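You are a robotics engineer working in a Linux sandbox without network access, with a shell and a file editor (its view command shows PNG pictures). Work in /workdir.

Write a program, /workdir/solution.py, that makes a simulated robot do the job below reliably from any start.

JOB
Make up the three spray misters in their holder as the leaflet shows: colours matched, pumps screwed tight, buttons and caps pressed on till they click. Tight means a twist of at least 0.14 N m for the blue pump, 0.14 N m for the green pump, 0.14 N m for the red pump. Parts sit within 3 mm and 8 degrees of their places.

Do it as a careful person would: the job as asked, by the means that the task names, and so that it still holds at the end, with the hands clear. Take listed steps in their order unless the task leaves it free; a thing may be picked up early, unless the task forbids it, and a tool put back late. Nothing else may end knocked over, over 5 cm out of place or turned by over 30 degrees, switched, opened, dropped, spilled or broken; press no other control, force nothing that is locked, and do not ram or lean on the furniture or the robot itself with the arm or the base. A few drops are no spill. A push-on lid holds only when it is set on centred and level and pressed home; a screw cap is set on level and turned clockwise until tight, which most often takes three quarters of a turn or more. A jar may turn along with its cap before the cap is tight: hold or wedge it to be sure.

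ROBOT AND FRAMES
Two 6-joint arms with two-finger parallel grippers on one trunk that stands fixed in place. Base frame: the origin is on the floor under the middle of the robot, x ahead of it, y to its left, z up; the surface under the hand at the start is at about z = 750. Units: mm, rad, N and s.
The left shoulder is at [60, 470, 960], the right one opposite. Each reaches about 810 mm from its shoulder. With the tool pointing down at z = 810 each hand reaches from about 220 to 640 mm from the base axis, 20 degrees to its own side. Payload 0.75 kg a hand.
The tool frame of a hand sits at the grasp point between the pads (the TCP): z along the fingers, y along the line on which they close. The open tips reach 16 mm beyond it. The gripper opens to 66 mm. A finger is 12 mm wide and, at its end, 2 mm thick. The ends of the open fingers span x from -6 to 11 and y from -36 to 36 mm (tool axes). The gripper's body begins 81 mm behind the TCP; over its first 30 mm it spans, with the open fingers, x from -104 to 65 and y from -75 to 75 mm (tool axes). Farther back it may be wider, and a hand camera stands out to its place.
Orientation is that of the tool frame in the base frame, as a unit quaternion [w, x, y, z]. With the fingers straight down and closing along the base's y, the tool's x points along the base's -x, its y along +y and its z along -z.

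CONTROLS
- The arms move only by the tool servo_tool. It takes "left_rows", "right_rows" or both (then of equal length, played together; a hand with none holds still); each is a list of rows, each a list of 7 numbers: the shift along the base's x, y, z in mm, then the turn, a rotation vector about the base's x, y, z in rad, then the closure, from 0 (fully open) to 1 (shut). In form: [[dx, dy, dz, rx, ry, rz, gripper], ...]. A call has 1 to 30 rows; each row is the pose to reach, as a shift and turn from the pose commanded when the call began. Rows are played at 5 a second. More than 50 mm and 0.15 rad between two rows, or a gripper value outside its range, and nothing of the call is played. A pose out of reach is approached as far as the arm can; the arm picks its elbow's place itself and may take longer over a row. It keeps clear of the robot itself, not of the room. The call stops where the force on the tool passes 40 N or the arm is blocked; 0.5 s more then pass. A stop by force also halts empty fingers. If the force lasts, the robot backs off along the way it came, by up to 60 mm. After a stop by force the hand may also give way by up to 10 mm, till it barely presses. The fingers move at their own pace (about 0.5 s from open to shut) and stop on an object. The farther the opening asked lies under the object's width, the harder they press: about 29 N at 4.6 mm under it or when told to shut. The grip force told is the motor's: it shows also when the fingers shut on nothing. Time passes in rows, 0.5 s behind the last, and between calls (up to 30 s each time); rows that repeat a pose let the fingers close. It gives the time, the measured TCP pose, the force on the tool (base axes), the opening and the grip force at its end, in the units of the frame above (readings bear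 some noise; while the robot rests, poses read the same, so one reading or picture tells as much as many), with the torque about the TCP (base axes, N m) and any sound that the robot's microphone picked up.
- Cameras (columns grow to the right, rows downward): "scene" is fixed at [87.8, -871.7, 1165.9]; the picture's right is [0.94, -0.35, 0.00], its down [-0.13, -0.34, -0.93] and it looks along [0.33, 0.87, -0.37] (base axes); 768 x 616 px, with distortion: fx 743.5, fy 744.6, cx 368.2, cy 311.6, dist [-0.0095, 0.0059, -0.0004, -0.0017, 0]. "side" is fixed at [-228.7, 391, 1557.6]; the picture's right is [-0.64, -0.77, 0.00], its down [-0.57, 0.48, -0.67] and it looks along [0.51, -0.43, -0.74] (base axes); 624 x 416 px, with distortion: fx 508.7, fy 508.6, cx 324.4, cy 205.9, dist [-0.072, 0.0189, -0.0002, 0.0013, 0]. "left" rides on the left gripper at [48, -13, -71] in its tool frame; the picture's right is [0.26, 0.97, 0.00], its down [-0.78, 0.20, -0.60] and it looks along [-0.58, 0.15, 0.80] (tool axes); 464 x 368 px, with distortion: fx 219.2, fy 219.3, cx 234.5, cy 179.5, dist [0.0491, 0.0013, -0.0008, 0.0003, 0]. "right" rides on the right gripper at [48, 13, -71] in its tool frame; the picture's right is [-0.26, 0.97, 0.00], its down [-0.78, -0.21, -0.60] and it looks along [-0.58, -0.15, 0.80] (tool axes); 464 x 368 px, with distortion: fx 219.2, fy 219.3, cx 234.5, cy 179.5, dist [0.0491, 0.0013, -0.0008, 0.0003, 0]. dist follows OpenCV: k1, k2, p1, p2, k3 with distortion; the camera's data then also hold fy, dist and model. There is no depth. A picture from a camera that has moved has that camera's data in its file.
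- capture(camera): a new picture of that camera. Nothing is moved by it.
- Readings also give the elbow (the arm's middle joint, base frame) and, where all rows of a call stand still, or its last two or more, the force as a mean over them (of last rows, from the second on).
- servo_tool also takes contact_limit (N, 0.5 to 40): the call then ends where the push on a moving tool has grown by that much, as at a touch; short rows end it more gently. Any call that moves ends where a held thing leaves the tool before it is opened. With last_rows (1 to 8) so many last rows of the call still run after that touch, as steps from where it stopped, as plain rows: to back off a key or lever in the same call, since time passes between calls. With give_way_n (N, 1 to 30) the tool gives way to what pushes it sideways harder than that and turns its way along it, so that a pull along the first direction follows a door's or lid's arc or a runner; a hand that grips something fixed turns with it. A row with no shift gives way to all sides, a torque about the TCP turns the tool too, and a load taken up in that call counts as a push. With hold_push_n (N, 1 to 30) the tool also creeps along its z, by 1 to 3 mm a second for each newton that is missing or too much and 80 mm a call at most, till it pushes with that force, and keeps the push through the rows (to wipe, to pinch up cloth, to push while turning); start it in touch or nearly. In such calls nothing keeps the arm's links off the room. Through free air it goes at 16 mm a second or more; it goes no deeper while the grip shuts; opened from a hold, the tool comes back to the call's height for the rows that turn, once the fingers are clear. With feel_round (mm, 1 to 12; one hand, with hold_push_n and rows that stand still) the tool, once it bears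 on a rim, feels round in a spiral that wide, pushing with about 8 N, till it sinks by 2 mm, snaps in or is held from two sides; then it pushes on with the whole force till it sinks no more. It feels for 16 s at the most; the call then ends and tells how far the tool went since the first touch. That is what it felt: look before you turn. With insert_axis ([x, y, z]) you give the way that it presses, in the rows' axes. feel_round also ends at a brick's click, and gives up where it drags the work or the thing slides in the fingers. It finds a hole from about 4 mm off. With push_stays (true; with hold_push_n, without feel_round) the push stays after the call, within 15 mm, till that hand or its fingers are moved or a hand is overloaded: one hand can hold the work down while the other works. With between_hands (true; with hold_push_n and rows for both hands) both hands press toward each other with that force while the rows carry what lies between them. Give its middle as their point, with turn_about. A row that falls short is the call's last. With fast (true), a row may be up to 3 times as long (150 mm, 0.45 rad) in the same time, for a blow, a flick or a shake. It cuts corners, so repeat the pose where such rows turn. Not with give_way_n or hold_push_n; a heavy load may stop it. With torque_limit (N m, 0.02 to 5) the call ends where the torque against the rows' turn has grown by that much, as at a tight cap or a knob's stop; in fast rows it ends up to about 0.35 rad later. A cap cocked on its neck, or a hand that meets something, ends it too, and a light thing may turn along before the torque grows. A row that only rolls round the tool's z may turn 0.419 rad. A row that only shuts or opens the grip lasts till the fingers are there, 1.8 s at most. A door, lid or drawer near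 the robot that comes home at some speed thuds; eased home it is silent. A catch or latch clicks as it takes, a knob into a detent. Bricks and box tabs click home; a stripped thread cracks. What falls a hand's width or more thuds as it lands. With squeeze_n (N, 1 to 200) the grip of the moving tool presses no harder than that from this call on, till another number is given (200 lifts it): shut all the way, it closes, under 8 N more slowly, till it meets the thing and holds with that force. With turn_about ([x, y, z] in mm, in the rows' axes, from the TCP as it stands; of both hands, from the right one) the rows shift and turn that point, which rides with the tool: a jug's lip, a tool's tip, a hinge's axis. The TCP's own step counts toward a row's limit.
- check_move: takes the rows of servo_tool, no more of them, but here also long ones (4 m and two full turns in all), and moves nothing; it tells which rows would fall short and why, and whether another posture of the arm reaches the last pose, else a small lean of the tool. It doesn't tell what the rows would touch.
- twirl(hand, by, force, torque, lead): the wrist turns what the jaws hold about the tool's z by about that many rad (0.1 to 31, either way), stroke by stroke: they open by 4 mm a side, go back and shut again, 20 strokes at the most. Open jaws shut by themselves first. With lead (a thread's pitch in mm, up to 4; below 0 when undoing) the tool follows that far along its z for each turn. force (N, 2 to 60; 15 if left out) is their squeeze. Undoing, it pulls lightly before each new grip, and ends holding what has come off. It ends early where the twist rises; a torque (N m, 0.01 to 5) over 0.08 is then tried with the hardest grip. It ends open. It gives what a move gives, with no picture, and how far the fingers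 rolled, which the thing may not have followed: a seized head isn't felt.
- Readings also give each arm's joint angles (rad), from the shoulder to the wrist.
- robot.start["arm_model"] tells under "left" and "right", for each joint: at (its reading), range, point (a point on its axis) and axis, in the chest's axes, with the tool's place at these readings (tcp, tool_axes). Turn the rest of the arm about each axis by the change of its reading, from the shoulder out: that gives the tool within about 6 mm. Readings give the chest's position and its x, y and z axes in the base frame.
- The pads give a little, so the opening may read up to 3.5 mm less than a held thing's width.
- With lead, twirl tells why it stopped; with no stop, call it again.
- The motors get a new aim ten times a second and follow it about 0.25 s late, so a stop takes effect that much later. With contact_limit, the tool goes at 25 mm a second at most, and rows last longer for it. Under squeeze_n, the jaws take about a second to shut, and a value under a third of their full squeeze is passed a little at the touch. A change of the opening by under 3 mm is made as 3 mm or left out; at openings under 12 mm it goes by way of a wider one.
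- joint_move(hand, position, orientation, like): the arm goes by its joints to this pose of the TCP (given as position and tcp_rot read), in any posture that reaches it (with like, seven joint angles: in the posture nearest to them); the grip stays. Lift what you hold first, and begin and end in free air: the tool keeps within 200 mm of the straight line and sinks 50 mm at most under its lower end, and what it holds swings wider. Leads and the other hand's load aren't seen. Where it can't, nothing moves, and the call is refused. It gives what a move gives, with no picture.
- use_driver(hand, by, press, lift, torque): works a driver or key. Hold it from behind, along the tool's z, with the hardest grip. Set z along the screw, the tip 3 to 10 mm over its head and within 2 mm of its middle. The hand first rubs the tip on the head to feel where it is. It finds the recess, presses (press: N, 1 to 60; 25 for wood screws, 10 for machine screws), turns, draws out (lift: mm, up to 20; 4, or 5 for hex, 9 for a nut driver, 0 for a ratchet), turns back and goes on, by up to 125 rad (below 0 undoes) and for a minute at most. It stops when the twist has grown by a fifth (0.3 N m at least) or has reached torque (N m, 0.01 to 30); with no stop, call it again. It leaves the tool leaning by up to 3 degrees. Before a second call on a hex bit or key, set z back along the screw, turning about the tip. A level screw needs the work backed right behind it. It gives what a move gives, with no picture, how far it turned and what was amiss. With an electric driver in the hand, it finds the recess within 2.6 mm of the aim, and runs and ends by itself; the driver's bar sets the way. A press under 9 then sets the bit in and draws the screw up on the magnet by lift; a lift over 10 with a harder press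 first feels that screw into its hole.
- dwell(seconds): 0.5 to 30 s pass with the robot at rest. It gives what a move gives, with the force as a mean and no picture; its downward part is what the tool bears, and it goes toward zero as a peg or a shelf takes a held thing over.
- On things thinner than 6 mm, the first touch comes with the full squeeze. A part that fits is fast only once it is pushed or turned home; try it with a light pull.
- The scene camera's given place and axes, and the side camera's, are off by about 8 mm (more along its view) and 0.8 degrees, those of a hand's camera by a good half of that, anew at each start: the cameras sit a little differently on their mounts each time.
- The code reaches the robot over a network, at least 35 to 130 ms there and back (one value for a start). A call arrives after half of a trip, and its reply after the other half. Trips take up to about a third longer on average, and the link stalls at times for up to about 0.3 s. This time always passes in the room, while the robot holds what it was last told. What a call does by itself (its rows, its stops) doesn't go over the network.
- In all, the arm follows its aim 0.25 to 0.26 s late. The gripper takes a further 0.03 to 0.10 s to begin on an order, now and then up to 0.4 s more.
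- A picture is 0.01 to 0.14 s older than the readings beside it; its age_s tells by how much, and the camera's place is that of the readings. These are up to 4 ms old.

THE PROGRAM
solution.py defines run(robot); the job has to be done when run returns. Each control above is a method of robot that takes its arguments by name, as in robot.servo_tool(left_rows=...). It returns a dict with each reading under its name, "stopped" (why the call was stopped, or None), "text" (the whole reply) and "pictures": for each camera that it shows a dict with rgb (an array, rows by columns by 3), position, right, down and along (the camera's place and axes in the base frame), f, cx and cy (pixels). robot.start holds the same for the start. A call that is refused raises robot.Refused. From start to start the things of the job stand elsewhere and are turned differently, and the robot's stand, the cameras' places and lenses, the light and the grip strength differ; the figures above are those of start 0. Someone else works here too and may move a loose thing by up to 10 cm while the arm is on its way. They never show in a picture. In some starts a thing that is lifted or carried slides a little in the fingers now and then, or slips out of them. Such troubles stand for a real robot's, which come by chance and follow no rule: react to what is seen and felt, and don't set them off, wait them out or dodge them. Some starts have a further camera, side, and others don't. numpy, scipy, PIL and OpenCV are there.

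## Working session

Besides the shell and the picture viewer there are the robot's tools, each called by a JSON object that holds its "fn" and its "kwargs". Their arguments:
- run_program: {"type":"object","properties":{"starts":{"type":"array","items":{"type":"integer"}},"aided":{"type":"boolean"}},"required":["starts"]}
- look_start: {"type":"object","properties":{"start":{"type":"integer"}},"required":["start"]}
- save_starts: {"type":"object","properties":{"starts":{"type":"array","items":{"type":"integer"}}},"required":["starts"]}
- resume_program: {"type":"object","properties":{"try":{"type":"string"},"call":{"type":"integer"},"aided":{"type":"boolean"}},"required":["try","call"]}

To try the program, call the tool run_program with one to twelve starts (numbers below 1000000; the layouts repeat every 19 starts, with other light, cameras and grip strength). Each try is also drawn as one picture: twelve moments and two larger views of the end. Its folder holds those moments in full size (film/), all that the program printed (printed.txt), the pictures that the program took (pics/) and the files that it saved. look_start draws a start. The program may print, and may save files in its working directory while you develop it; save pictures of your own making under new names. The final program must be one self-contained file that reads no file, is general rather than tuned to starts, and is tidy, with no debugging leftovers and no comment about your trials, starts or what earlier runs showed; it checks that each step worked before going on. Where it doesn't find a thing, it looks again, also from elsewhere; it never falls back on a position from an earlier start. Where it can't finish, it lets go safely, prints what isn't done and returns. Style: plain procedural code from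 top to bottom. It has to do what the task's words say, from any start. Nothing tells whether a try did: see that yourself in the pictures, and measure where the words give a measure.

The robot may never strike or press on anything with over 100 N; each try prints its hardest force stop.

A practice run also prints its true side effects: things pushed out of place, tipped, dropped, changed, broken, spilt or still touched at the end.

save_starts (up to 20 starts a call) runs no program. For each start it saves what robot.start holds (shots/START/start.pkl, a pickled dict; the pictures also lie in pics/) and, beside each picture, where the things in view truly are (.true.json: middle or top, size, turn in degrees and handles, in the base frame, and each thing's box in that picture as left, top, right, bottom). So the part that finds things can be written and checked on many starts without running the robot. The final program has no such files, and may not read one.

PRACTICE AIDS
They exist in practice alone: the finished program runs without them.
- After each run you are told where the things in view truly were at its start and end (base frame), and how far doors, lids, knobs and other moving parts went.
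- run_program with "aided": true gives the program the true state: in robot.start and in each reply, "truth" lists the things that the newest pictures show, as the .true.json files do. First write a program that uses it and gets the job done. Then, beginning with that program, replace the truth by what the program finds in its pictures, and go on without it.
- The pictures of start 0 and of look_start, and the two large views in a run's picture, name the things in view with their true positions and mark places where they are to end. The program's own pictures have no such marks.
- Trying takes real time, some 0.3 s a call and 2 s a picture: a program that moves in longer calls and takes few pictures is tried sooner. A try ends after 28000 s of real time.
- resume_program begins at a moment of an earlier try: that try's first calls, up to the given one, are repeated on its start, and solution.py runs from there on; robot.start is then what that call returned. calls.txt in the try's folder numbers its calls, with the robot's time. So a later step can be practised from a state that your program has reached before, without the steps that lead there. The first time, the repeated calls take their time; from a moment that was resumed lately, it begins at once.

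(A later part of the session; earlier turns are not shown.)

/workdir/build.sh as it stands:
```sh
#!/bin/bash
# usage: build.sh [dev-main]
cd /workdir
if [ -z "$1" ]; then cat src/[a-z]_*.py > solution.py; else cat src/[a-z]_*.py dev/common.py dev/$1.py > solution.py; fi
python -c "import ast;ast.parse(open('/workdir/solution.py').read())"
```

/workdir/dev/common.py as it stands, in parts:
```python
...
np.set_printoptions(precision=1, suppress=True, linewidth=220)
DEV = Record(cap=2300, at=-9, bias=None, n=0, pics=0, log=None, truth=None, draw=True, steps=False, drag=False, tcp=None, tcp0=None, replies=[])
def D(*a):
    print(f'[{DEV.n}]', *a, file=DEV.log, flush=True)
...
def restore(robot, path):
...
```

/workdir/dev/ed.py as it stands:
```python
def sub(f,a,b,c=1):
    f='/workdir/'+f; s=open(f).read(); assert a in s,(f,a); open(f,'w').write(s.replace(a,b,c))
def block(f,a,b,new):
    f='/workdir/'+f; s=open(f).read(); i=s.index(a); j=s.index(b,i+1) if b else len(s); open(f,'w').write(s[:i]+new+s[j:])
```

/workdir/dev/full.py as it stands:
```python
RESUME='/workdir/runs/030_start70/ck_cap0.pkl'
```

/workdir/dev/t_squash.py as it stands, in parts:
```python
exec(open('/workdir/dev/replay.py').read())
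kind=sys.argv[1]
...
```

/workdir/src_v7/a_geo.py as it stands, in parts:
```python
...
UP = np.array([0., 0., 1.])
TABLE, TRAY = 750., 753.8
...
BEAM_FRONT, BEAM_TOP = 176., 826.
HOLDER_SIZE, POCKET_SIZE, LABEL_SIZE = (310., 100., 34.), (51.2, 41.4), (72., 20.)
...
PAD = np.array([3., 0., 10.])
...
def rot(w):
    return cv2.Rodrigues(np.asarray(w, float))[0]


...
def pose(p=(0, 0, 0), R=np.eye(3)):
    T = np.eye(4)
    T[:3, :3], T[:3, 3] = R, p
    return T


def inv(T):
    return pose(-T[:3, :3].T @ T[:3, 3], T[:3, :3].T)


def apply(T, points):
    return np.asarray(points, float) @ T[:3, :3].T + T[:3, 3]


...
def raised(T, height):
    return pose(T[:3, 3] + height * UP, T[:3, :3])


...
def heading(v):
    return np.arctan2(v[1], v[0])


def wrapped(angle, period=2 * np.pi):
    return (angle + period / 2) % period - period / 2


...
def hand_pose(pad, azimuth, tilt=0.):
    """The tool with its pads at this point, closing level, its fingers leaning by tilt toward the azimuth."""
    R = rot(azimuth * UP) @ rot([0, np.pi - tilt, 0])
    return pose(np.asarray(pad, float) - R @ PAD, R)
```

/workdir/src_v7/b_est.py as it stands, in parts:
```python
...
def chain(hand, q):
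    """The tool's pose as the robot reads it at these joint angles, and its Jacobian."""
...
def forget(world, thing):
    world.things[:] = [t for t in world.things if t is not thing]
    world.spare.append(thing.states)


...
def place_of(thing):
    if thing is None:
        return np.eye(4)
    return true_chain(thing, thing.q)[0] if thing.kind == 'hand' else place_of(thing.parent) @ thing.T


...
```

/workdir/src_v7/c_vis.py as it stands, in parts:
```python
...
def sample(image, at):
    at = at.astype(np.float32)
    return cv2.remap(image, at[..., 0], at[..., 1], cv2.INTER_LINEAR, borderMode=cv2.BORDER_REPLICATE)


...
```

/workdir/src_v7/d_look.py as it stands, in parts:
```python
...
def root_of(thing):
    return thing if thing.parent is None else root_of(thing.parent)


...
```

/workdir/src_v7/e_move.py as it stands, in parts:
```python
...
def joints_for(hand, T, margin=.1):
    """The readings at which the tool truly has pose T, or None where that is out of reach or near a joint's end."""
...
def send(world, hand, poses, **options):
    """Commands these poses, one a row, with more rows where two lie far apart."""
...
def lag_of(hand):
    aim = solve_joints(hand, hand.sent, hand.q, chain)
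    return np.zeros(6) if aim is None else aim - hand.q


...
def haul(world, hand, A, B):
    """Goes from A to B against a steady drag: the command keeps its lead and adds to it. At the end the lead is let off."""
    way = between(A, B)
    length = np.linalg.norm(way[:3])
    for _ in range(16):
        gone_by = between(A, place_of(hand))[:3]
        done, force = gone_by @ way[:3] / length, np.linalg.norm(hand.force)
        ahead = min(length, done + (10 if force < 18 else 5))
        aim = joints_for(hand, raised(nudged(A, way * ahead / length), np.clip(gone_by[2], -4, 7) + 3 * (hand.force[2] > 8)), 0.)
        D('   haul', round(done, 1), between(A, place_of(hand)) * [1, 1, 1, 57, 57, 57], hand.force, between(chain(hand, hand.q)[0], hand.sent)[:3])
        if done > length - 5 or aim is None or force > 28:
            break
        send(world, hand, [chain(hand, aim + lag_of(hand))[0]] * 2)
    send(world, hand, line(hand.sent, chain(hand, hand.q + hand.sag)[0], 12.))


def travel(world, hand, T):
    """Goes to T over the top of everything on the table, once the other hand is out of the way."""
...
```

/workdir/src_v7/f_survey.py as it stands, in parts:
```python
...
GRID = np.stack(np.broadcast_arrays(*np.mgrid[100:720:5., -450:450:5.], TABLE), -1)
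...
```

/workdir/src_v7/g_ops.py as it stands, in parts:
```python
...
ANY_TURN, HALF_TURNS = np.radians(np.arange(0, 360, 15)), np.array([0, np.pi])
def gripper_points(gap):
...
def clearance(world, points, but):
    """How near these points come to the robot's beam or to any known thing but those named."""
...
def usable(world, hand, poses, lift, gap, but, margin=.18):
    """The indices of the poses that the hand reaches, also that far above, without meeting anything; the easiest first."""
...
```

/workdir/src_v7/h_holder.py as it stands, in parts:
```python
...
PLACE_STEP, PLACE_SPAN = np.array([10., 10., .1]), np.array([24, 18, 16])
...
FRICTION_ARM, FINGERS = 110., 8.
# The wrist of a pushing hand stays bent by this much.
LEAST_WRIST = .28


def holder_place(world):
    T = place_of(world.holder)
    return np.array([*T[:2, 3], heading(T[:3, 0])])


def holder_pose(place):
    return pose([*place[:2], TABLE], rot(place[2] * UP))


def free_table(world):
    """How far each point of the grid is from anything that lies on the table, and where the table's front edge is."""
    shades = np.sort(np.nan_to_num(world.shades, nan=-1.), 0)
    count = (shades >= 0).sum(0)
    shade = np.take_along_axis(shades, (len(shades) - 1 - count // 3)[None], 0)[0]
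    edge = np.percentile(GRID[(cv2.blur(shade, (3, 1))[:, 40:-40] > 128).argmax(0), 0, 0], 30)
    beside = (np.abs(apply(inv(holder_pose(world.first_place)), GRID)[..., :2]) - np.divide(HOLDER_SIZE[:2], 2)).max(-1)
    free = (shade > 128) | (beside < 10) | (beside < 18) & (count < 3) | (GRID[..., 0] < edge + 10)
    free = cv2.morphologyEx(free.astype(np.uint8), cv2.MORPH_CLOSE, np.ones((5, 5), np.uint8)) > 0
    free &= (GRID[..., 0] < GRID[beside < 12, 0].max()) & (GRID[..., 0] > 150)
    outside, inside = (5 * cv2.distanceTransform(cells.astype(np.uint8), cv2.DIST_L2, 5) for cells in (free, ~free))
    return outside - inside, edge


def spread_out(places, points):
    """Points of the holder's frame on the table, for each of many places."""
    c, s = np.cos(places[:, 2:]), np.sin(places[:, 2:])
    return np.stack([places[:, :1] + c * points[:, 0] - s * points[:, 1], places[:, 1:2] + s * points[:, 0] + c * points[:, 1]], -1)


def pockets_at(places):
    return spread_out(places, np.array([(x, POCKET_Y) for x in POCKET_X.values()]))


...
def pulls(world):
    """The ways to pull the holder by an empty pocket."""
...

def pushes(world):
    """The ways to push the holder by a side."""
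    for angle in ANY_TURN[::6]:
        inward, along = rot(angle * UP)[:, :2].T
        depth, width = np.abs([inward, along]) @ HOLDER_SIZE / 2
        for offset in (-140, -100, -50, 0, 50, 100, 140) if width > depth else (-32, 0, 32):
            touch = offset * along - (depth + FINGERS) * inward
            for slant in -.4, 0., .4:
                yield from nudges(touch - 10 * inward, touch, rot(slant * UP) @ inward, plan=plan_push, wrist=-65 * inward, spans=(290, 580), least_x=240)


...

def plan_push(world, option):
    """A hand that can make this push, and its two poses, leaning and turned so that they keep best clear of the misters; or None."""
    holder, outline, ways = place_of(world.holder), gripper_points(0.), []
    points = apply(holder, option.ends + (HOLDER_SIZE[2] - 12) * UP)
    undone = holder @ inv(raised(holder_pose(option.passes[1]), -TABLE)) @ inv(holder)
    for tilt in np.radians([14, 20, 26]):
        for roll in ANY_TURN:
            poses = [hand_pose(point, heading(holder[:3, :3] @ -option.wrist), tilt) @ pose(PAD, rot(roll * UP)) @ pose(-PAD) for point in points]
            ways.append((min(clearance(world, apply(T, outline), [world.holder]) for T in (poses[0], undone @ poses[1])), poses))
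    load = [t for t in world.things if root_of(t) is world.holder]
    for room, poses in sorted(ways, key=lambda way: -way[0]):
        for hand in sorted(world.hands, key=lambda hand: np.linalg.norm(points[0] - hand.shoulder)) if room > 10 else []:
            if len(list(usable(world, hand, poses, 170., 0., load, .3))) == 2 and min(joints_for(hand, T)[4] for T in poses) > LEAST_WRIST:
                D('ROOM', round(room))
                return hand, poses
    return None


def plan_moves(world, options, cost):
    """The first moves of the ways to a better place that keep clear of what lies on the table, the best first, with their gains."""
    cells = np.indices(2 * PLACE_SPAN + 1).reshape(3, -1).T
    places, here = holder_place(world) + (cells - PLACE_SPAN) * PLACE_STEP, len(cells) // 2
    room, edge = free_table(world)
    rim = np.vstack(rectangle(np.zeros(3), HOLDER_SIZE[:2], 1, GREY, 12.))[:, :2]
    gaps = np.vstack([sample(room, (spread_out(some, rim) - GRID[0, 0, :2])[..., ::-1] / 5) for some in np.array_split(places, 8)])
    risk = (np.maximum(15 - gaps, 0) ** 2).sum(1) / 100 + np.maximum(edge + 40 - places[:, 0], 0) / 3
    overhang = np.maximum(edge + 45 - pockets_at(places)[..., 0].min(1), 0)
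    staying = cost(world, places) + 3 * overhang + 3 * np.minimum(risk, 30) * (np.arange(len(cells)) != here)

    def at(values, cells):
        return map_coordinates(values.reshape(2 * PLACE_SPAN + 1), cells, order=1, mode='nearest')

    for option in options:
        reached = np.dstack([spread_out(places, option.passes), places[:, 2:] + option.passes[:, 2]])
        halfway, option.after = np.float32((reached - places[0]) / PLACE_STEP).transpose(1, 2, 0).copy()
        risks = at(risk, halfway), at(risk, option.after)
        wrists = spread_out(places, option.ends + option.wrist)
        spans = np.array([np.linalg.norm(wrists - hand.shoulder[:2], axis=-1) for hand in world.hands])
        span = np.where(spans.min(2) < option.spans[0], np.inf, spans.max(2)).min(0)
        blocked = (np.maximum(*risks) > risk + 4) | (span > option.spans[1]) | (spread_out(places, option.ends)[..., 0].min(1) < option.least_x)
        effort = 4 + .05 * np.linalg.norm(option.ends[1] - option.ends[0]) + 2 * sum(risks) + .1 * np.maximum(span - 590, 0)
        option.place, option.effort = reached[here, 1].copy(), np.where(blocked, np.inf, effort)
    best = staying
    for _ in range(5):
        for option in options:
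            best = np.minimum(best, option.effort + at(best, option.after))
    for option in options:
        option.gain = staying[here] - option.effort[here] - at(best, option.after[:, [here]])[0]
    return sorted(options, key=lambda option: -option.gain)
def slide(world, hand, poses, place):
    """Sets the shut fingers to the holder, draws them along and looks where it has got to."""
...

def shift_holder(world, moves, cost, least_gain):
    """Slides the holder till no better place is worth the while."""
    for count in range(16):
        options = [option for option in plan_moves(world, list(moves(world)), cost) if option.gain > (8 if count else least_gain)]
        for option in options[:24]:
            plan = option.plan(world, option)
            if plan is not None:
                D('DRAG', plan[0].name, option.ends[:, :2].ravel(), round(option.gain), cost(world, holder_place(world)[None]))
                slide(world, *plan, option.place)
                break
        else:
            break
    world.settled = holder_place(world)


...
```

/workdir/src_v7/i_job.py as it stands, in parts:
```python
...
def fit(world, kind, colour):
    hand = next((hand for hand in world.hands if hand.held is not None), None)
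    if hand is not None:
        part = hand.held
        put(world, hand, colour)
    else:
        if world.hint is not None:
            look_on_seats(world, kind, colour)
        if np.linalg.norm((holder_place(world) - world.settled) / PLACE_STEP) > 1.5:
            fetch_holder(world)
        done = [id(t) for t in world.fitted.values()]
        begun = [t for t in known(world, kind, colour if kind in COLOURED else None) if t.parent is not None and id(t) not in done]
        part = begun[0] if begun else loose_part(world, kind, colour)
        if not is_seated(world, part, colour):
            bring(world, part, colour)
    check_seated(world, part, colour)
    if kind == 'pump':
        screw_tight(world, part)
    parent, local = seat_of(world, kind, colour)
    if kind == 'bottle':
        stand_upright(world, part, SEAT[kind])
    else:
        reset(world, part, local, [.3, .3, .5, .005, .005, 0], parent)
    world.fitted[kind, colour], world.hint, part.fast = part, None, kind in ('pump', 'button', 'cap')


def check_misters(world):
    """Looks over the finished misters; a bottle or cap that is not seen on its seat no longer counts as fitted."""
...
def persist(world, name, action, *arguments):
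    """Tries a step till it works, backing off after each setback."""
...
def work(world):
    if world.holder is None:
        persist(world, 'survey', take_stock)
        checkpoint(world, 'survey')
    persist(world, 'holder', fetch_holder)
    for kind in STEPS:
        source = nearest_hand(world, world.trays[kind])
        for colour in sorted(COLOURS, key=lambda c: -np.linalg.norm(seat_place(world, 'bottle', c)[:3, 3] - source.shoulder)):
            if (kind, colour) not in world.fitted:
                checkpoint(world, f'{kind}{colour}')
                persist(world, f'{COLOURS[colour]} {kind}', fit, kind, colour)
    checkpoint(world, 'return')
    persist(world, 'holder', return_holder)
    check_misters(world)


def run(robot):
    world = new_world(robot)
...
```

View /workdir/runs/035_start70/film.png

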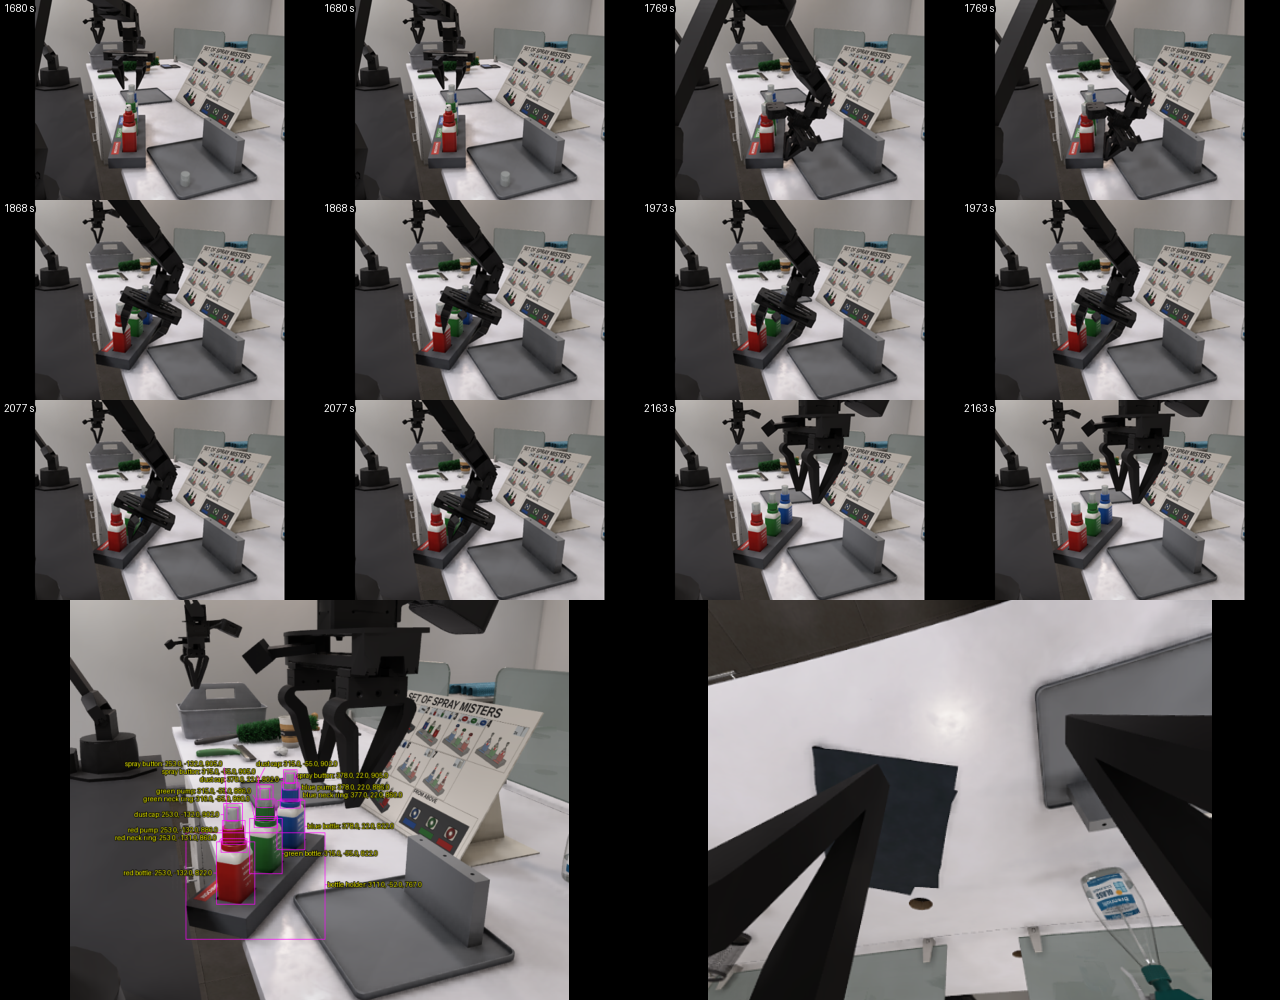

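```bash
cd /workdir; cat dev/simboth.py; cat > dev/haulstats.py <<'E'
import re,glob,sys,numpy as np
rows=[]
for f in sorted(glob.glob(f'runs/{sys.argv[1]}_*/log.txt')):
    cur=[]
    for l in open(f):
        if 'HOOKED' in l: cur=[];rows.append((f,l.split()[0],cur))
        elif ' haul ' in l:
            v=[float(x) for x in re.findall(r'-?\d+\.?\d*',l.split('haul')[1])]; cur.append(v)
for f,n,c in rows:
    c=np.array(c); F=np.linalg.norm(c[:,7:10],axis=1); L=np.linalg.norm(c[:,10:13],axis=1); d=np.diff(c[:,0])
    run=m=0
    for x in d:
        run=run+1 if x<1.5 else 0; m=max(m,run)
    print(f[5:16],n,len(c),'done',c[-1,0],'F',F.max().round(),'lead',L.max().round(),'stall',m,'z',c[:,3].min(),c[:,3].max())
E
python dev/haulstats.py 030
```

```text
import sys, glob, os, pickle, time
sys.path.insert(0, '/workdir')
import numpy as np, solution as S
S.D = lambda *a: None
seed = int(os.environ.get('SEED', 0))
for d in sys.argv[1:]:
    rng = np.random.default_rng(seed)
    w = S.restore(S.Record(start=None, Refused=None), f'/workdir/runs/{d}/ck_survey.pkl')
    w.first_place = w.home = S.holder_place(w)
    out = []
    def slide(world, hand, poses, place):
        world.holder.T = S.holder_pose(place + rng.normal(size=3) * [3, 3, .03]); out.append(hand.name[0])
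    S.slide = slide
    t = time.time(); c0 = S.cost_for_work(w, w.home[None])[0]
    S.fetch_holder(w); n = ''.join(out); out.clear(); mid = S.holder_place(w)
    spans = np.array([np.linalg.norm(S.pockets_at(mid[None])[0] - h.shoulder[:2], axis=-1) for h in w.hands])
    for t_ in list(w.things):
        if t_.kind in S.DRUMS: S.forget(w, t_)
    for c in S.COLOURS:
        for kind in S.STEPS:
            parent, local = S.seat_of(w, kind, c)
            w.fitted[kind, c] = S.new_thing(w, kind, c, local, np.zeros(6), parent)
    if n and not os.environ.get('NOBACK'): S.return_holder(w)
    off = S.holder_place(w) - w.home
    print(int(d.split('start')[1]) % 19, d, w.home * [1, 1, 57.3], round(c0), n, mid * [1, 1, 57.3], 'cost', round(S.cost_for_work(w, mid[None])[0]), 'near', round(spans.min(0).max()), 'right', round(spans[1].max()), '|', ''.join(out), 'off', round(np.hypot(*off[:2])), round(S.wrapped(off[2]) * 57.3), 'time', round(time.time() - t), flush=True)
030_start58 [36] 14 done 73.0 F 19.0 lead 76.0 stall 3 z -3.7 6.8
030_start58 [68] 9 done 62.2 F 16.0 lead 29.0 stall 1 z -4.1 0.9
030_start58 [94] 9 done 60.5 F 16.0 lead 39.0 stall 3 z -0.6 3.8
030_start59 [36] 8 done 60.6 F 17.0 lead 24.0 stall 0 z -7.3 0.4
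030_start60 [36] 9 done 67.1 F 14.0 lead 7.0 stall 0 z -7.9 3.7
030_start60 [62] 6 done 37.2 F 12.0 lead 10.0 stall 0 z -5.9 1.2
030_start60 [86] 10 done 76.8 F 16.0 lead 31.0 stall 0 z -7.3 0.7
030_start60 [114] 10 done 61.8 F 13.0 lead 38.0 stall 1 z -8.6 2.2
030_start60 [142] 10 done 64.5 F 12.0 lead 38.0 stall 1 z -8.1 1.3
030_start60 [170] 11 done 66.2 F 24.0 lead 44.0 stall 2 z -1.9 6.7
030_start60 [197] 10 done 33.0 F 16.0 lead 57.0 stall 1 z -4.8 3.2
030_start61 [37] 8 done 60.9 F 17.0 lead 10.0 stall 0 z -7.8 0.3
030_start63 [36] 9 done 61.7 F 17.0 lead 32.0 stall 0 z -8.2 3.0
030_start63 [64] 11 done 70.5 F 18.0 lead 58.0 stall 2 z -3.9 1.4
030_start64 [37] 10 done 64.3 F 15.0 lead 37.0 stall 0 z -7.9 1.4
030_start64 [64] 9 done 63.0 F 15.0 lead 31.0 stall 0 z -8.2 1.1
030_start66 [36] 8 done 61.5 F 15.0 lead 13.0 stall 0 z -7.9 3.6
030_start66 [62] 10 done 64.8 F 13.0 lead 30.0 stall 0 z -6.6 0.5
030_start66 [90] 8 done 59.0 F 12.0 lead 16.0 stall 0 z -5.2 0.5
030_start66 [116] 11 done 65.6 F 25.0 lead 34.0 stall 2 z -1.0 3.9
030_start68 [36] 10 done 61.7 F 14.0 lead 43.0 stall 1 z -7.7 1.6
030_start70 [36] 11 done 64.0 F 17.0 lead 45.0 stall 1 z -8.3 2.6
030_start70 [64] 12 done 63.4 F 15.0 lead 45.0 stall 1 z -7.1 3.4
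030_start70 [94] 10 done 65.9 F 15.0 lead 39.0 stall 0 z -6.3 -0.1
030_start70 [123] 13 done 72.8 F 23.0 lead 36.0 stall 1 z -3.4 2.8
030_start70 [154] 9 done 68.7 F 14.0 lead 15.0 stall 0 z -7.6 2.4
030_start70 [181] 6 done 34.6 F 12.0 lead 19.0 stall 0 z -6.5 -0.3
030_start70 [205] 8 done 35.2 F 23.0 lead 37.0 stall 1 z -2.5 0.8
030_start70 [231] 6 done 33.9 F 13.0 lead 18.0 stall 0 z -5.7 -1.1
030_start72 [35] 13 done 75.8 F 16.0 lead 56.0 stall 3 z -2.0 4.1
030_start72 [65] 13 done 67.7 F 19.0 lead 60.0 stall 4 z -1.9 2.8
030_start75 [34] 11 done 63.7 F 13.0 lead 45.0 stall 0 z -7.9 1.5
030_start75 [63] 8 done 62.0 F 12.0 lead 14.0 stall 0 z -8.3 2.4
030_start75 [88] 8 done 60.9 F 14.0 lead 8.0 stall 0 z -5.9 5.4
030_start75 [115] 12 done 58.1 F 25.0 lead 42.0 stall 3 z -3.3 11.0
030_start75 [145] 12 done 66.8 F 22.0 lead 45.0 stall 1 z -3.2 9.5
030_start75 [175] 6 done 30.6 F 24.0 lead 20.0 stall 0 z -3.6 1.7
030_start75 [200] 9 done 59.6 F 14.0 lead 37.0 stall 3 z -2.5 0.5
030_start75 [227] 13 done 63.0 F 22.0 lead 37.0 stall 3 z -2.3 5.8
```

```bash
cd /workdir; cat > /tmp/e.py <<'E'
import sys; sys.path.insert(0,'/workdir/dev')
from ed import *
sub('src/h_holder.py','(GRID[..., 0] > 150)','(GRID[..., 0] > BEAM_FRONT + 5)')
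block('src/h_holder.py','def plan_push','def plan_moves','''def plan_push(world, option):
    """A hand that can make this push, and its two poses, leaning and turned so that they keep best clear of the misters; or None."""
    holder, outline, ways = place_of(world.holder), gripper_points(0.), []
    points = apply(holder, option.ends + (HOLDER_SIZE[2] - 9) * UP)
    undone = holder @ inv(raised(holder_pose(option.passes[1]), -TABLE)) @ inv(holder)
    for tilt, swivel in PUSHING_LEANS:
        for roll in ANY_TURN:
            poses = [hand_pose(point, heading(holder[:3, :3] @ -option.wrist) + swivel, tilt) @ pose(PAD, rot(roll * UP)) @ pose(-PAD) for point in points]
            ways.append((min(clearance(world, apply(T, outline), [world.holder]) for T in (poses[0], undone @ poses[1])), poses))
    load = [t for t in world.things if root_of(t) is world.holder]
    for room, poses in sorted(ways, key=lambda way: -way[0]):
        for hand in sorted(world.hands, key=lambda hand: np.linalg.norm(points[0] - hand.shoulder)) if room > 10 else []:
            if len(list(usable(world, hand, poses, 170., 0., load, .3))) == 2 and min(joints_for(hand, T)[4] for T in poses) > LEAST_WRIST:
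                D('ROOM', round(room))
                return hand, poses
    return None


''')
sub('src/h_holder.py','LEAST_WRIST = .28\n','LEAST_WRIST = .28\n# How a pushing hand may lean: its tilt, and the turn of that tilt from the way into the holder.\nPUSHING_LEANS = np.radians([(8, 0), (14, 0), (20, 0), (26, 0), (18, 45), (18, -45), (26, 60), (26, -60)])\n')
E
python /tmp/e.py; : > dev/full.py; ./build.sh full
cat > dev/feas.py <<'E'
import sys,time
sys.path.insert(0, '/workdir')
import numpy as np, solution as S
rooms=[]
S.D = lambda *a: rooms.append(a[1])
w = S.restore(S.Record(start=None, Refused=None), f'/workdir/runs/035_start70/ck_return.pkl')
rng=np.random.default_rng(0)
opts=list(S.pushes(w))
for t in list(w.things):
    if t.kind=='rack': S.forget(w,t)
res=[]
t0=time.time()
while len(res)<260:
    place=np.array([rng.uniform(285,460),rng.uniform(-150,150),rng.uniform(-2.1,-1.05)])
    o=opts[rng.integers(len(opts))]
    end=abs(o.wrist[0])>1
    if not end and rng.random()<.7: continue
    wr=S.spread_out(place[None],o.ends+o.wrist)[0]; sp=np.array([np.linalg.norm(wr-h.shoulder[:2],axis=-1) for h in w.hands])
    k=sp.max(1).argmin(); x=S.spread_out(place[None],o.ends)[0,:,0].min()
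    if sp[k].min()>330 and sp[k].max()<540 and x>270 and rng.random()<.85: continue
    w.holder.T=S.holder_pose(place)
    p=S.plan_push(w,o)
    res.append((end,sp[k].min(),sp[k].max(),x,p is not None,rooms[-1] if p else 0))
res=np.array(res,float); print(time.time()-t0)
for name,col,bins in ('min span',1,range(160,380,20)),('max span',2,range(500,680,20)),('x',3,range(180,320,15)):
    for b in bins:
        m=(res[:,col]>=b)&(res[:,col]<b+bins.step)
        if col!=3: m&=res[:,3]>245
        if col==3: m&=(res[:,1]>240)&(res[:,2]<580)
        print(name,b,'end',int(res[m&(res[:,0]>0),4].sum()),'/',(m&(res[:,0]>0)).sum(),'side',int(res[m&(res[:,0]==0),4].sum()),'/',(m&(res[:,0]==0)).sum(), 'room',res[m&(res[:,4]>0),5].mean().round() if (m&(res[:,4]>0)).any() else '')
E
OMP_NUM_THREADS=1 timeout 550 python dev/feas.py
```

```text
100.3794379234314
min span 160 end 0 / 0 side 0 / 0 room 
min span 180 end 0 / 0 side 0 / 0 room 
min span 200 end 2 / 2 side 0 / 0 room 20.0
min span 220 end 3 / 3 side 0 / 0 room 24.0
min span 240 end 5 / 5 side 0 / 0 room 22.0
min span 260 end 8 / 8 side 2 / 2 room 24.0
min span 280 end 9 / 9 side 4 / 4 room 21.0
min span 300 end 21 / 21 side 5 / 5 room 27.0
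min span 320 end 15 / 15 side 2 / 2 room 25.0
min span 340 end 3 / 3 side 1 / 1 room 25.0
min span 360 end 5 / 5 side 1 / 1 room 26.0
max span 500 end 2 / 2 side 0 / 0 room 28.0
max span 520 end 2 / 2 side 0 / 0 room 30.0
max span 540 end 13 / 13 side 12 / 12 room 25.0
max span 560 end 9 / 10 side 7 / 11 room 20.0
max span 580 end 6 / 8 side 4 / 8 room 16.0
max span 600 end 3 / 3 side 3 / 16 room 17.0
max span 620 end 0 / 2 side 3 / 8 room 17.0
max span 640 end 0 / 0 side 0 / 6 room 
max span 660 end 0 / 0 side 0 / 8 room 
x 180 end 0 / 0 side 0 / 2 room 
x 195 end 2 / 4 side 0 / 1 room 10.0
x 210 end 3 / 3 side 0 / 0 room 13.0
x 225 end 4 / 4 side 4 / 5 room 15.0
x 240 end 2 / 2 side 4 / 4 room 20.0
x 255 end 9 / 9 side 16 / 16 room 20.0
x 270 end 8 / 8 side 3 / 3 room 22.0
x 285 end 5 / 5 side 1 / 2 room 24.0
x 300 end 14 / 14 side 2 / 2 room 24.0
x 315 end 10 / 10 side 1 / 1 room 26.0
```

```bash
cd /workdir; cat > /tmp/e.py <<'E'
import sys; sys.path.insert(0,'/workdir/dev')
from ed import *
sub('src/h_holder.py','spans=(290, 580), least_x=240)','spans=(235, 565), least_x=230)')
sub('src/h_holder.py','def pushes(world):','def pushes():')
sub('src/h_holder.py','''    gaps = np.vstack([sample(room, (spread_out(some, rim) - GRID[0, 0, :2])[..., ::-1] / 5) for some in np.array_split(places, 8)])
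    risk = (np.maximum(15 - gaps, 0) ** 2).sum(1) / 100 +''','''    risk = (np.maximum(15 - gaps_at(room, places, rim), 0) ** 2).sum(1) / 100 +''')
sub('src/h_holder.py','''        blocked = (np.maximum(*risks) > risk + 4) | (span > option.spans[1]) | (spread_out(places, option.ends)[..., 0].min(1) < option.least_x)
''','''        blocked = (np.maximum(*risks) > risk + 4) | (span > option.spans[1]) | (gaps_at(room, places, option.ends).min(1) < 3) \\
            | (spread_out(places, option.ends)[..., 0].min(1) < option.least_x)
''')
sub('src/h_holder.py','''def pockets_at''','''def gaps_at(room, places, points):
    return np.vstack([sample(room, (spread_out(some, points) - GRID[0, 0, :2])[..., ::-1] / 5) for some in np.array_split(places, 8)])


def pockets_at''')
block('src/h_holder.py','def shift_holder',None,'''def shift_holder(world, options, cost, least_gain):
    """Slides the holder till no better place is worth the while. A move that leaves it standing is not tried again."""
    for count in range(16):
        ranked = [option for option in plan_moves(world, options, cost) if option.gain > (8 if count else least_gain)]
        option, plan = next(((option, plan) for option in ranked[:24] if (plan := option.plan(world, option))), (None, None))
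        if plan is None:
            break
        before = holder_place(world)
        D('DRAG', plan[0].name, option.ends[:, :2].ravel(), round(option.gain), cost(world, before[None]))
        slide(world, *plan, option.place)
        if places_apart(before, holder_place(world)) < places_apart(before, option.place) / 4:
            options = [other for other in options if np.linalg.norm(other.ends[1] - option.ends[1]) > 35]
    world.settled = holder_place(world)


def fetch_holder(world):
    """Draws the holder to where the hands work well, if it stands awkwardly."""
    shift_holder(world, list(pulls(world)), cost_for_work, 45)


def return_holder(world):
    """Pushes a holder that was drawn away back to where it stood."""
    if world.home is not None:
        shift_holder(world, list(pushes()), cost_off_home, 8)
        off = holder_place(world) - world.home
        if np.hypot(*off[:2]) > 45 or abs(wrapped(off[2])) > np.radians(27):
            print('Not done: the holder is not back where it stood.')
''')
sub('src/h_holder.py','''def free_table''','''def places_apart(a, b):
    return np.linalg.norm([*(a - b)[:2], FRICTION_ARM * wrapped(a[2] - b[2])])


def free_table''')
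sub('src/i_job.py','np.linalg.norm((holder_place(world) - world.settled) / PLACE_STEP) > 1.5','places_apart(holder_place(world), world.settled) > 15')
sub('src/i_job.py','''    persist(world, 'holder', return_holder)
    check_misters(world)
''','''    try:
        persist(world, 'holder', return_holder)
    finally:
        check_misters(world)
''')
sub('src/e_move.py','''        send(world, hand, [chain(hand, aim + lag_of(hand))[0]] * 2)
''','''        try:
            send(world, hand, [chain(hand, aim + lag_of(hand))[0]] * 2)
        except Setback:
            break
''')
E
python /tmp/e.py; ./build.sh full; ls runs | grep -E "^0(2[5-9]|30)" | tr '\n' ' '
```

```text
025_start49 026_start49 027_start49 028_start49 029_start49 030_start57 030_start58 030_start59 030_start60 030_start61 030_start63 030_start64 030_start66 030_start68 030_start70 030_start72 030_start75 
```

```bash
cd /workdir; python - <<'E'
import glob,os
best={}
for f in sorted(glob.glob('runs/*/ck_survey.pkl')):
    d=f.split('/')[1]; best[int(d.split('start')[1])%19]=d
print(best)
open('/tmp/dirs','w').write(' '.join(best[k] for k in sorted(best)))
E
set -- $(cat /tmp/dirs); (OMP_NUM_THREADS=1 python dev/simboth.py ${@:1:9} > /tmp/s1 2>&1 &  OMP_NUM_THREADS=1 python dev/simboth.py ${@:10} > /tmp/s2 2>&1; wait); cat /tmp/s1 /tmp/s2
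```

```text
{9: '030_start66', 10: '015_start10', 13: '030_start70', 8: '022_start65', 1: '030_start58', 12: '022_start50', 14: '019_start33', 15: '030_start72', 0: '030_start57', 2: '030_start59', 3: '030_start60', 7: '030_start64', 5: '022_start43', 6: '030_start63', 4: '030_start61', 11: '030_start68', 16: '022_start54', 17: '022_start55', 18: '030_start75'}
0 030_start57 [338.9 -29.  -71.2] 23  [338.9 -29.  -71.2] cost 23 near 526 right 593 |  off 0 0 time 8
1 030_start58 [440.5  23.4 102. ] 442 lll [354.7 -29.6 128.7] cost 0 near 525 right 564 | rrr off 23 0 time 62
2 030_start59 [421.3 -33.7 123.7] 195 r [380.  -61.8 124.8] cost 0 near 521 right 552 | r off 15 -3 time 28
3 030_start60 [ 491.4 -109.4   34.4] 903 rrrrrr [ 363.3 -141.2   85.1] cost 9 near 528 right 528 | rrrr off 13 6 time 94
4 030_start61 [391.1 -29.6 149.9] 180 r [363.  -40.8 138.5] cost 0 near 521 right 541 | r off 7 2 time 39
5 022_start43 [ 336.3  -62.7 -127.3] 208 l [ 304.5  -65.7 -114.1] cost 2 near 532 right 572 | l off 10 1 time 35
6 030_start63 [ 401.   -64.4 -100.5] 236 lr [323.6 -73.4 -86. ] cost 0 near 515 right 561 | rr off 16 7 time 50
7 030_start64 [ 457.9 -118.1  -85.3] 349 rr [ 359.  -129.3  -83.6] cost 0 near 529 right 529 | rr off 11 -4 time 51
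8 022_start65 [495.7  46.1  -8.1] 751 lllllrlrrlr [ 348.1 -130.   -93.4] cost 0 near 532 right 532 | rrrrrrrll off 14 -6 time 185
9 030_start66 [ 345.6   -4.5 -130.7] 100  [ 345.6   -4.5 -130.7] cost 100 near 545 right 644 |  off 0 0 time 8
Traceback (most recent call last):
  File "/workdir/dev/simboth.py", line 14, in <module>
    t = time.time(); c0 = S.cost_for_work(w, w.home[None])[0]
                          ~~~~~~~~~~~~~~~^^^^^^^^^^^^^^^^^
  File "/workdir/solution.py", line 1493, in cost_for_work
    bottler, topper = (spans[nearest_hand(world, world.trays[kind]).name] for kind in ('bottle', 'pump'))
    ^^^^^^^^^^^^^^^
  File "/workdir/solution.py", line 1493, in <genexpr>
    bottler, topper = (spans[nearest_hand(world, world.trays[kind]).name] for kind in ('bottle', 'pump'))
                                                 ^^^^^^^^^^^
AttributeError: 'types.SimpleNamespace' object has no attribute 'trays'
```

```bash
cd /workdir; set -- $(cat /tmp/dirs); (OMP_NUM_THREADS=1 python dev/simboth.py ${@:12:3} > /tmp/s1 2>&1 &  OMP_NUM_THREADS=1 python dev/simboth.py ${@:16} > /tmp/s2 2>&1; wait); cat /tmp/s1 /tmp/s2; grep -h "DRAG\|HOLDER\|HOOKED" runs/030_start66/log.txt | cut -c1-150
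```

```text
11 030_start68 [376.3 -65.1 -95.1] 62 r [327.5 -74.1 -94.3] cost 0 near 526 right 569 | r off 11 6 time 33
12 022_start50 [456.9  -6.9  72.2] 514 rrrl [321.  -80.8  73.8] cost 0 near 535 right 564 | rrlr off 1 3 time 108
13 030_start70 [ 479.7   92.8 -106.6] 618 llllrrr [ 298.4  -53.9 -101.5] cost 6 near 502 right 576 | rrrlll off 22 2 time 145
15 030_start72 [414.2  94.9 130.3] 530 lrl [321.1  44.3 125.6] cost 55 near 533 right 625 | rl off 20 -2 time 72
16 022_start54 [ 354.9  -34.6 -142.4] 276 rll [ 298.8  -76.4 -106.6] cost 0 near 527 right 559 | rlr off 17 0 time 82
17 022_start55 [ 383.8   24.8 -100.1] 264 lrll [325.4 -24.6 -56.7] cost 3 near 523 right 573 | rll off 11 4 time 84
18 030_start75 [ 367.4    3.4 -127.4] 365 lrlrll [326.4 -26.5 -53.8] cost 0 near 522 right 568 | rlllr off 14 13 time 113
[22] DRAG left [-100.     5.  -116.3  -56. ] 52 [99.9]
[36] HOOKED [ 345.2   -4.4 -130.7] to [ 335.6   25.8 -118.9] ([343.0, -5.0, 767.0], -131.0, 0, [750.0, 784.0])
[48] HOLDER [ 331.2   21.8 -119.9] 0.9965156794425087 ([326.0, 20.0, 767.0], -120.0, 0, [750.0, 784.0])
[48] DRAG left [-100.     5.   -67.7  -51. ] 147 [191.4]
[62] HOOKED [ 331.1   21.7 -119.9] to [ 299.5   15.1 -107.9] ([326.0, 20.0, 767.0], -120.0, 0, [750.0, 784.0])
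[76] HOLDER [ 297.    22.9 -108.8] 1.0 ([293.0, 24.0, 767.0], -109.0, 0, [750.0, 784.0])
[76] DRAG left [-100.     5.  -100.   -57.7] 37 [76.8]
[90] HOOKED [ 297.1   22.9 -108.7] to [271.7  35.7 -96.1] ([293.0, 24.0, 767.0], -109.0, 0, [750.0, 784.0])
[102] HOLDER [268.4  32.4 -97.3] 0.8663967611336032 ([264.0, 33.0, 767.0], -98.0, 0, [750.0, 784.0])
[102] DRAG left [-100.     5.   -39.1  -30.2] 39 [72.]
[116] HOOKED [268.3  32.6 -97.4] to [248.9  -7.4 -89.8] ([264.0, 33.0, 767.0], -98.0, 0, [750.0, 784.0])
[131] HOLDER [246.9  -5.3 -93.2] 0.88671875 ([243.0, -5.0, 767.0], -94.0, 0, [750.0, 784.0])
```

```bash
cd /workdir; echo "RESUME='/workdir/runs/030_start70/ck_cap0.pkl'" > dev/full.py; ./build.sh full
```

```text
(no output)
```

{"fn": "resume_program", "kwargs": {"try": "030_start70", "call": 1436, "aided": true}}

```text
start 70: the program ran to its end; ended at 2022 s after 230 calls; force stops 0; side effects: none; picture: runs/036_start70/film.png
truly, at the start (base frame, mm): bottle holder middle [474.0, 96.0, 767.0], turned -105.0 degrees; blue bottle middle [533.0, 335.0, 814.0], turned -82.0 degrees; blue neck ring middle [434.0, 412.0, 758.0], turned -90.0 degrees; dip tube middle [525.0, -174.0, 818.0], turned -88.0 degrees; green bottle middle [534.0, 487.0, 814.0], turned -96.0 degrees; green neck ring middle [433.0, 342.0, 758.0], turned -90.0 degrees; dip tube middle [527.0, -234.0, 818.0], turned -88.0 degrees; red bottle middle [534.0, 411.0, 814.0], turned -87.0 degrees; red neck ring middle [434.0, 482.0, 758.0], turned -90.0 degrees; dip tube middle [529.0, -294.0, 818.0], turned -88.0 degrees; blue pump middle [469.0, -166.0, 772.0], turned -88.0 degrees; spray button middle [421.0, -168.0, 761.0], turned -88.0 degrees; dust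 cap middle [378.0, -191.0, 769.0], turned -88.0 degrees; green pump middle [474.0, -306.0, 772.0], turned -88.0 degrees; spray button middle [423.0, -228.0, 761.0], turned -88.0 degrees; dust cap middle [380.0, -251.0, 769.0], turned -88.0 degrees
truly, at the end (base frame, mm): bottle holder middle [455.0, 107.0, 767.0], turned -107.0 degrees; blue bottle middle [488.0, 201.0, 822.0], turned -107.0 degrees; blue neck ring middle [487.0, 200.0, 860.0], turned -136.0 degrees; green bottle middle [459.0, 105.0, 822.0], turned -107.0 degrees; green neck ring middle [458.0, 106.0, 860.0], turned -135.0 degrees; red bottle middle [431.0, 10.0, 822.0], turned -106.0 degrees; red neck ring middle [430.0, 11.0, 860.0], turned -161.0 degrees; blue pump middle [488.0, 201.0, 886.0], turned -39.0 degrees; spray button middle [488.0, 201.0, 905.0], turned -69.0 degrees; dust cap middle [488.0, 201.0, 902.0], turned -111.0 degrees; green pump middle [459.0, 105.0, 886.0], turned -43.0 degrees; dust cap middle [459.0, 105.0, 902.0], turned -64.0 degrees; red pump middle [431.0, 10.0, 886.0], turned -40.0 degrees; spray button middle [431.0, 10.0, 905.0], turned -32.0 degrees; dust cap middle [431.0, 10.0, 902.0], turned -55.0 degrees; parts tray middle [484.0, 412.0, 755.0], turned -90.0 degrees
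The three misters are made up.
calls 1666 real 413
```

```bash
cd /workdir; sed -n '/CHECKPOINT return/,$p' runs/036_start70/log.txt | grep -v " step \| haul " | cut -c1-190; python dev/haulstats.py 036
```

```text
[1491] CHECKPOINT return
[1491] ROOM 14
[1491] DRAG right [173.   -0.  116.9 -19.5] 424 [413.1]
[1493] look r [ 262.2 -221.   861.5] rinR:0.53 botR:0.93 pumR:1.00 cap:0.57 hol:0.78 
[1498] look r [ 261.1 -219.8  812.7] hol:0.59 
[1506] HOOKED [ 306.9  -53.7 -106.8] to [ 315.3   -8.8 -111.9] ([305.0, -51.0, 767.0], -106.0, 0, [750.0, 784.0])
[1519] look r [296.  -38.9 955.9] cap:0.66 cap:0.89 pumG:0.93 hol:0.87 
[1519] HOLDER [ 315.8   -9.2 -110.4] 0.8818565400843882 ([314.0, -6.0, 767.0], -109.0, 0, [750.0, 784.0])
[1519] ROOM 16
[1519] DRAG right [173.  -0. 113.  -0.] 357 [346.1]
[1521] look r [ 260.9 -172.2  858.3] rinR:0.59 botR:0.96 pumR:1.00 cap:0.62 hol:0.85 
[1526] look r [ 261.4 -170.4  811.2] hol:0.57 
[1533] HOOKED [ 316.3   -8.8 -110.4] to [ 333.2   37.7 -110.4] ([314.0, -6.0, 767.0], -109.0, 0, [750.0, 784.0])
[1547] look l [313.6  68.5 956.6] cap:0.84 pumG:0.81 hol:0.94 
[1547] HOLDER [ 334.3   34.1 -110.8] 0.9356435643564357 ([331.0, 39.0, 767.0], -110.0, 0, [750.0, 784.0])
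[1547] ROOM 19
[1547] DRAG right [173.  -32.  116.9 -12.5] 250 [273.7]
[1550] look r [ 245.4 -118.8  856.5] rinR:0.47 pumR:0.95 hol:0.91 cap:0.69 
[1555] look r [ 241.9 -113.7  810. ] hol:0.81 
[1562] HOOKED [ 334.3   35.2 -111.1] to [ 362.1   74.2 -108.1] ([331.0, 39.0, 767.0], -110.0, 0, [750.0, 784.0])
[1576] look l [337.6 103.  957.5] cap:0.79 hol:0.95 pumG:0.94 botG:0.82 
[1576] HOLDER [ 361.4   72.2 -109.3] 0.9530516431924883 ([357.0, 77.0, 767.0], -108.0, 0, [750.0, 784.0])
[1576] ROOM 18
[1576] DRAG left [ 50.  -68.   30.5 -11.9] 183 [200.2]
[1578] look l [272.2  48.8 855.2] hol:1.00 botR:0.93 
[1583] look l [274.2  48.1 806.7] hol:0.99 
[1590] HOOKED [ 361.1   72.6 -109.4] to [ 409.1   80.4 -105.2] ([357.0, 77.0, 767.0], -108.0, 0, [750.0, 784.0])
[1605] look l [385.5 107.7 961.4] cap:0.80 cap:0.69 hol:0.26 
[1605] HOLDER [ 403.2   65.6 -101.6] 0.8916256157635468 ([399.0, 69.0, 767.0], -100.0, 0, [750.0, 784.0])
[1605] ROOM 31
[1605] DRAG left [ -0.  -68.  -19.5 -11.9] 108 [122.3]
[1607] look l [331.5  80.9 859.1] rinG:0.58 hol:0.93 
[1612] look l [334.8  81.8 811.4] hol:0.89 
[1619] HOOKED [ 403.3   65.7 -101.7] to [ 451.2   70.9 -106.1] ([399.0, 69.0, 767.0], -100.0, 0, [750.0, 784.0])
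[1632] look l [427.6  95.9 960. ] cap:0.86 hol:0.89 pumG:0.88 
[1632] HOLDER [ 444.1   62.4 -106.1] 0.8907563025210085 ([440.0, 66.0, 767.0], -105.0, 0, [750.0, 784.0])
[1632] ROOM 30
[1632] DRAG right [173.  -32.  116.9 -12.5] 46 [53.7]
[1635] look r [ 366.3 -100.6  855. ] rinR:0.53 hol:0.85 cap:0.43 
[1639] look r [363.5 -96.4 817.4]  
[1647] HOOKED [ 444.5   62.4 -106.1] to [ 468.6  104.6 -103.4] ([440.0, 66.0, 767.0], -105.0, 0, [750.0, 784.0])
[1660] look l [440.9 130.4 957.5] cap:0.81 pumG:0.75 hol:0.27 botG:0.69 
[1660] HOLDER [ 460.1  102.8 -107.8] 0.9246861924686193 ([455.0, 107.0, 767.0], -107.0, 0, [750.0, 784.0])
[1662] look l [413.2  30.9 960.5] cap:0.79 pumR:0.94 hol:0.88 botR:0.75 
[1662] SEATED botR 0.9 0.6 ([431.0, 10.0, 822.0], -106.0, 0, [762.0, 882.0])
[1662] SEATED cap 0.2 0.8 ([431.0, 10.0, 902.0], -55.0, 0, [887.0, 917.0])
[1662] SEATED botG 0.2 0.1 ([459.0, 105.0, 822.0], -107.0, 0, [762.0, 882.0])
[1662] SEATED cap 0.4 1.1 ([459.0, 105.0, 902.0], -64.0, 0, [887.0, 917.0])
[1664] look l [463.5 216.7 965. ] cap:0.77 hol:0.92 pumB:0.88 botB:0.94 
[1664] SEATED botB 0.3 0.2 ([488.0, 201.0, 822.0], -107.0, 0, [762.0, 882.0])
[1664] SEATED cap 0.4 0.7 ([488.0, 201.0, 902.0], -111.0, 0, [887.0, 917.0])
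036_start70 [1506] 9 done 59.6 F 18.0 lead 15.0 stall 0 z -4.3 0.3
036_start70 [1533] 9 done 57.9 F 20.0 lead 13.0 stall 0 z -2.9 0.3
036_start70 [1562] 9 done 56.7 F 25.0 lead 14.0 stall 1 z -3.4 -1.0
036_start70 [1590] 11 done 60.5 F 20.0 lead 35.0 stall 2 z -2.9 1.4
036_start70 [1619] 9 done 57.9 F 14.0 lead 32.0 stall 2 z -4.8 0.3
036_start70 [1647] 8 done 56.9 F 15.0 lead 19.0 stall 0 z -7.1 -0.0
```

View /workdir/runs/036_start70/film.png

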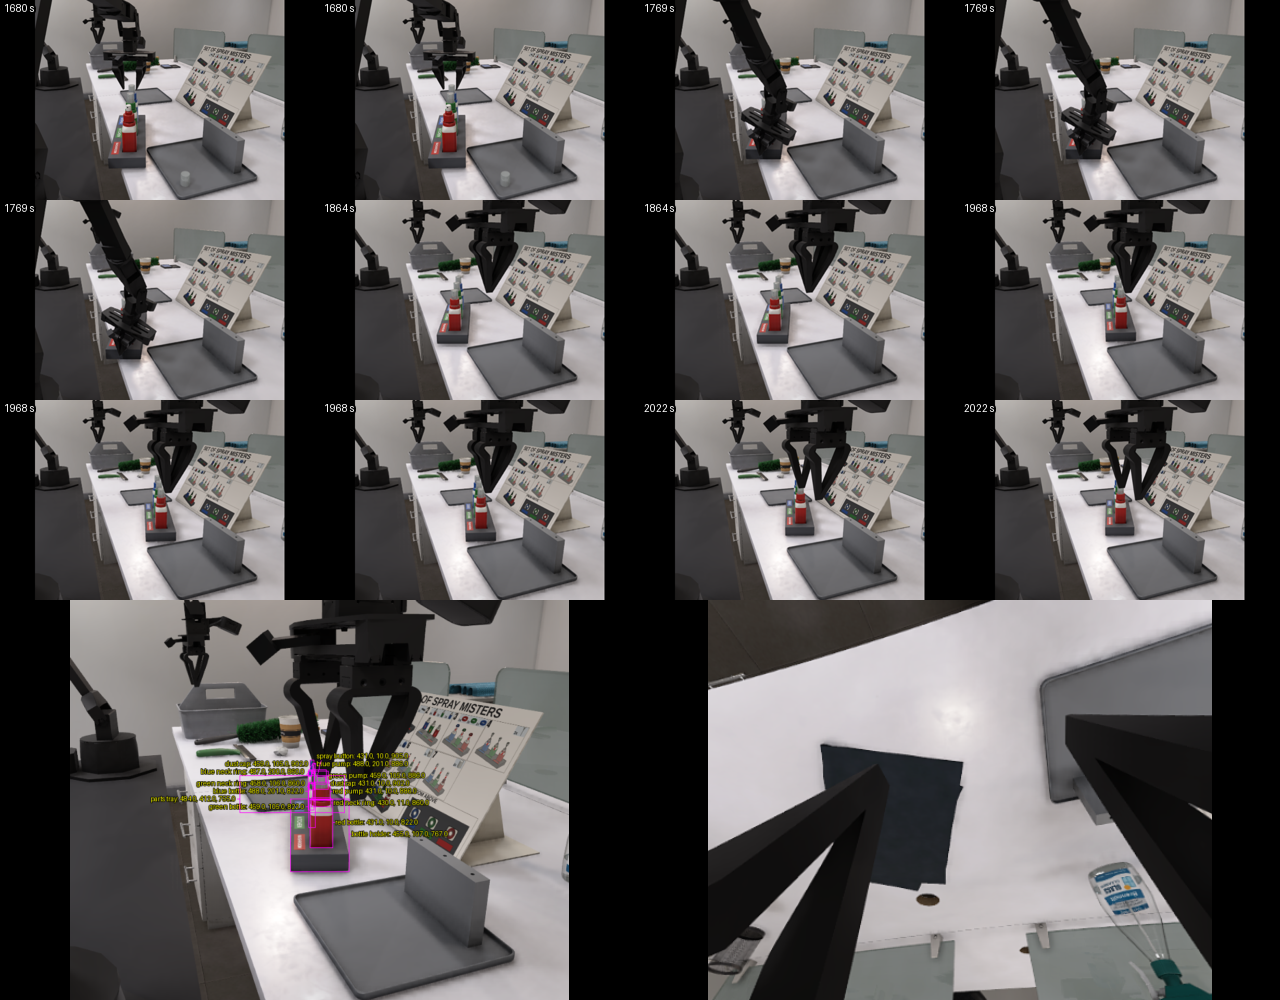

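```bash
cd /workdir; rm -r src_v7; cp -r src src_v7; : > dev/full.py; sed -i 's/cap=2300/cap=2900/' dev/common.py; ./build.sh full
```

```text
(no output)
```

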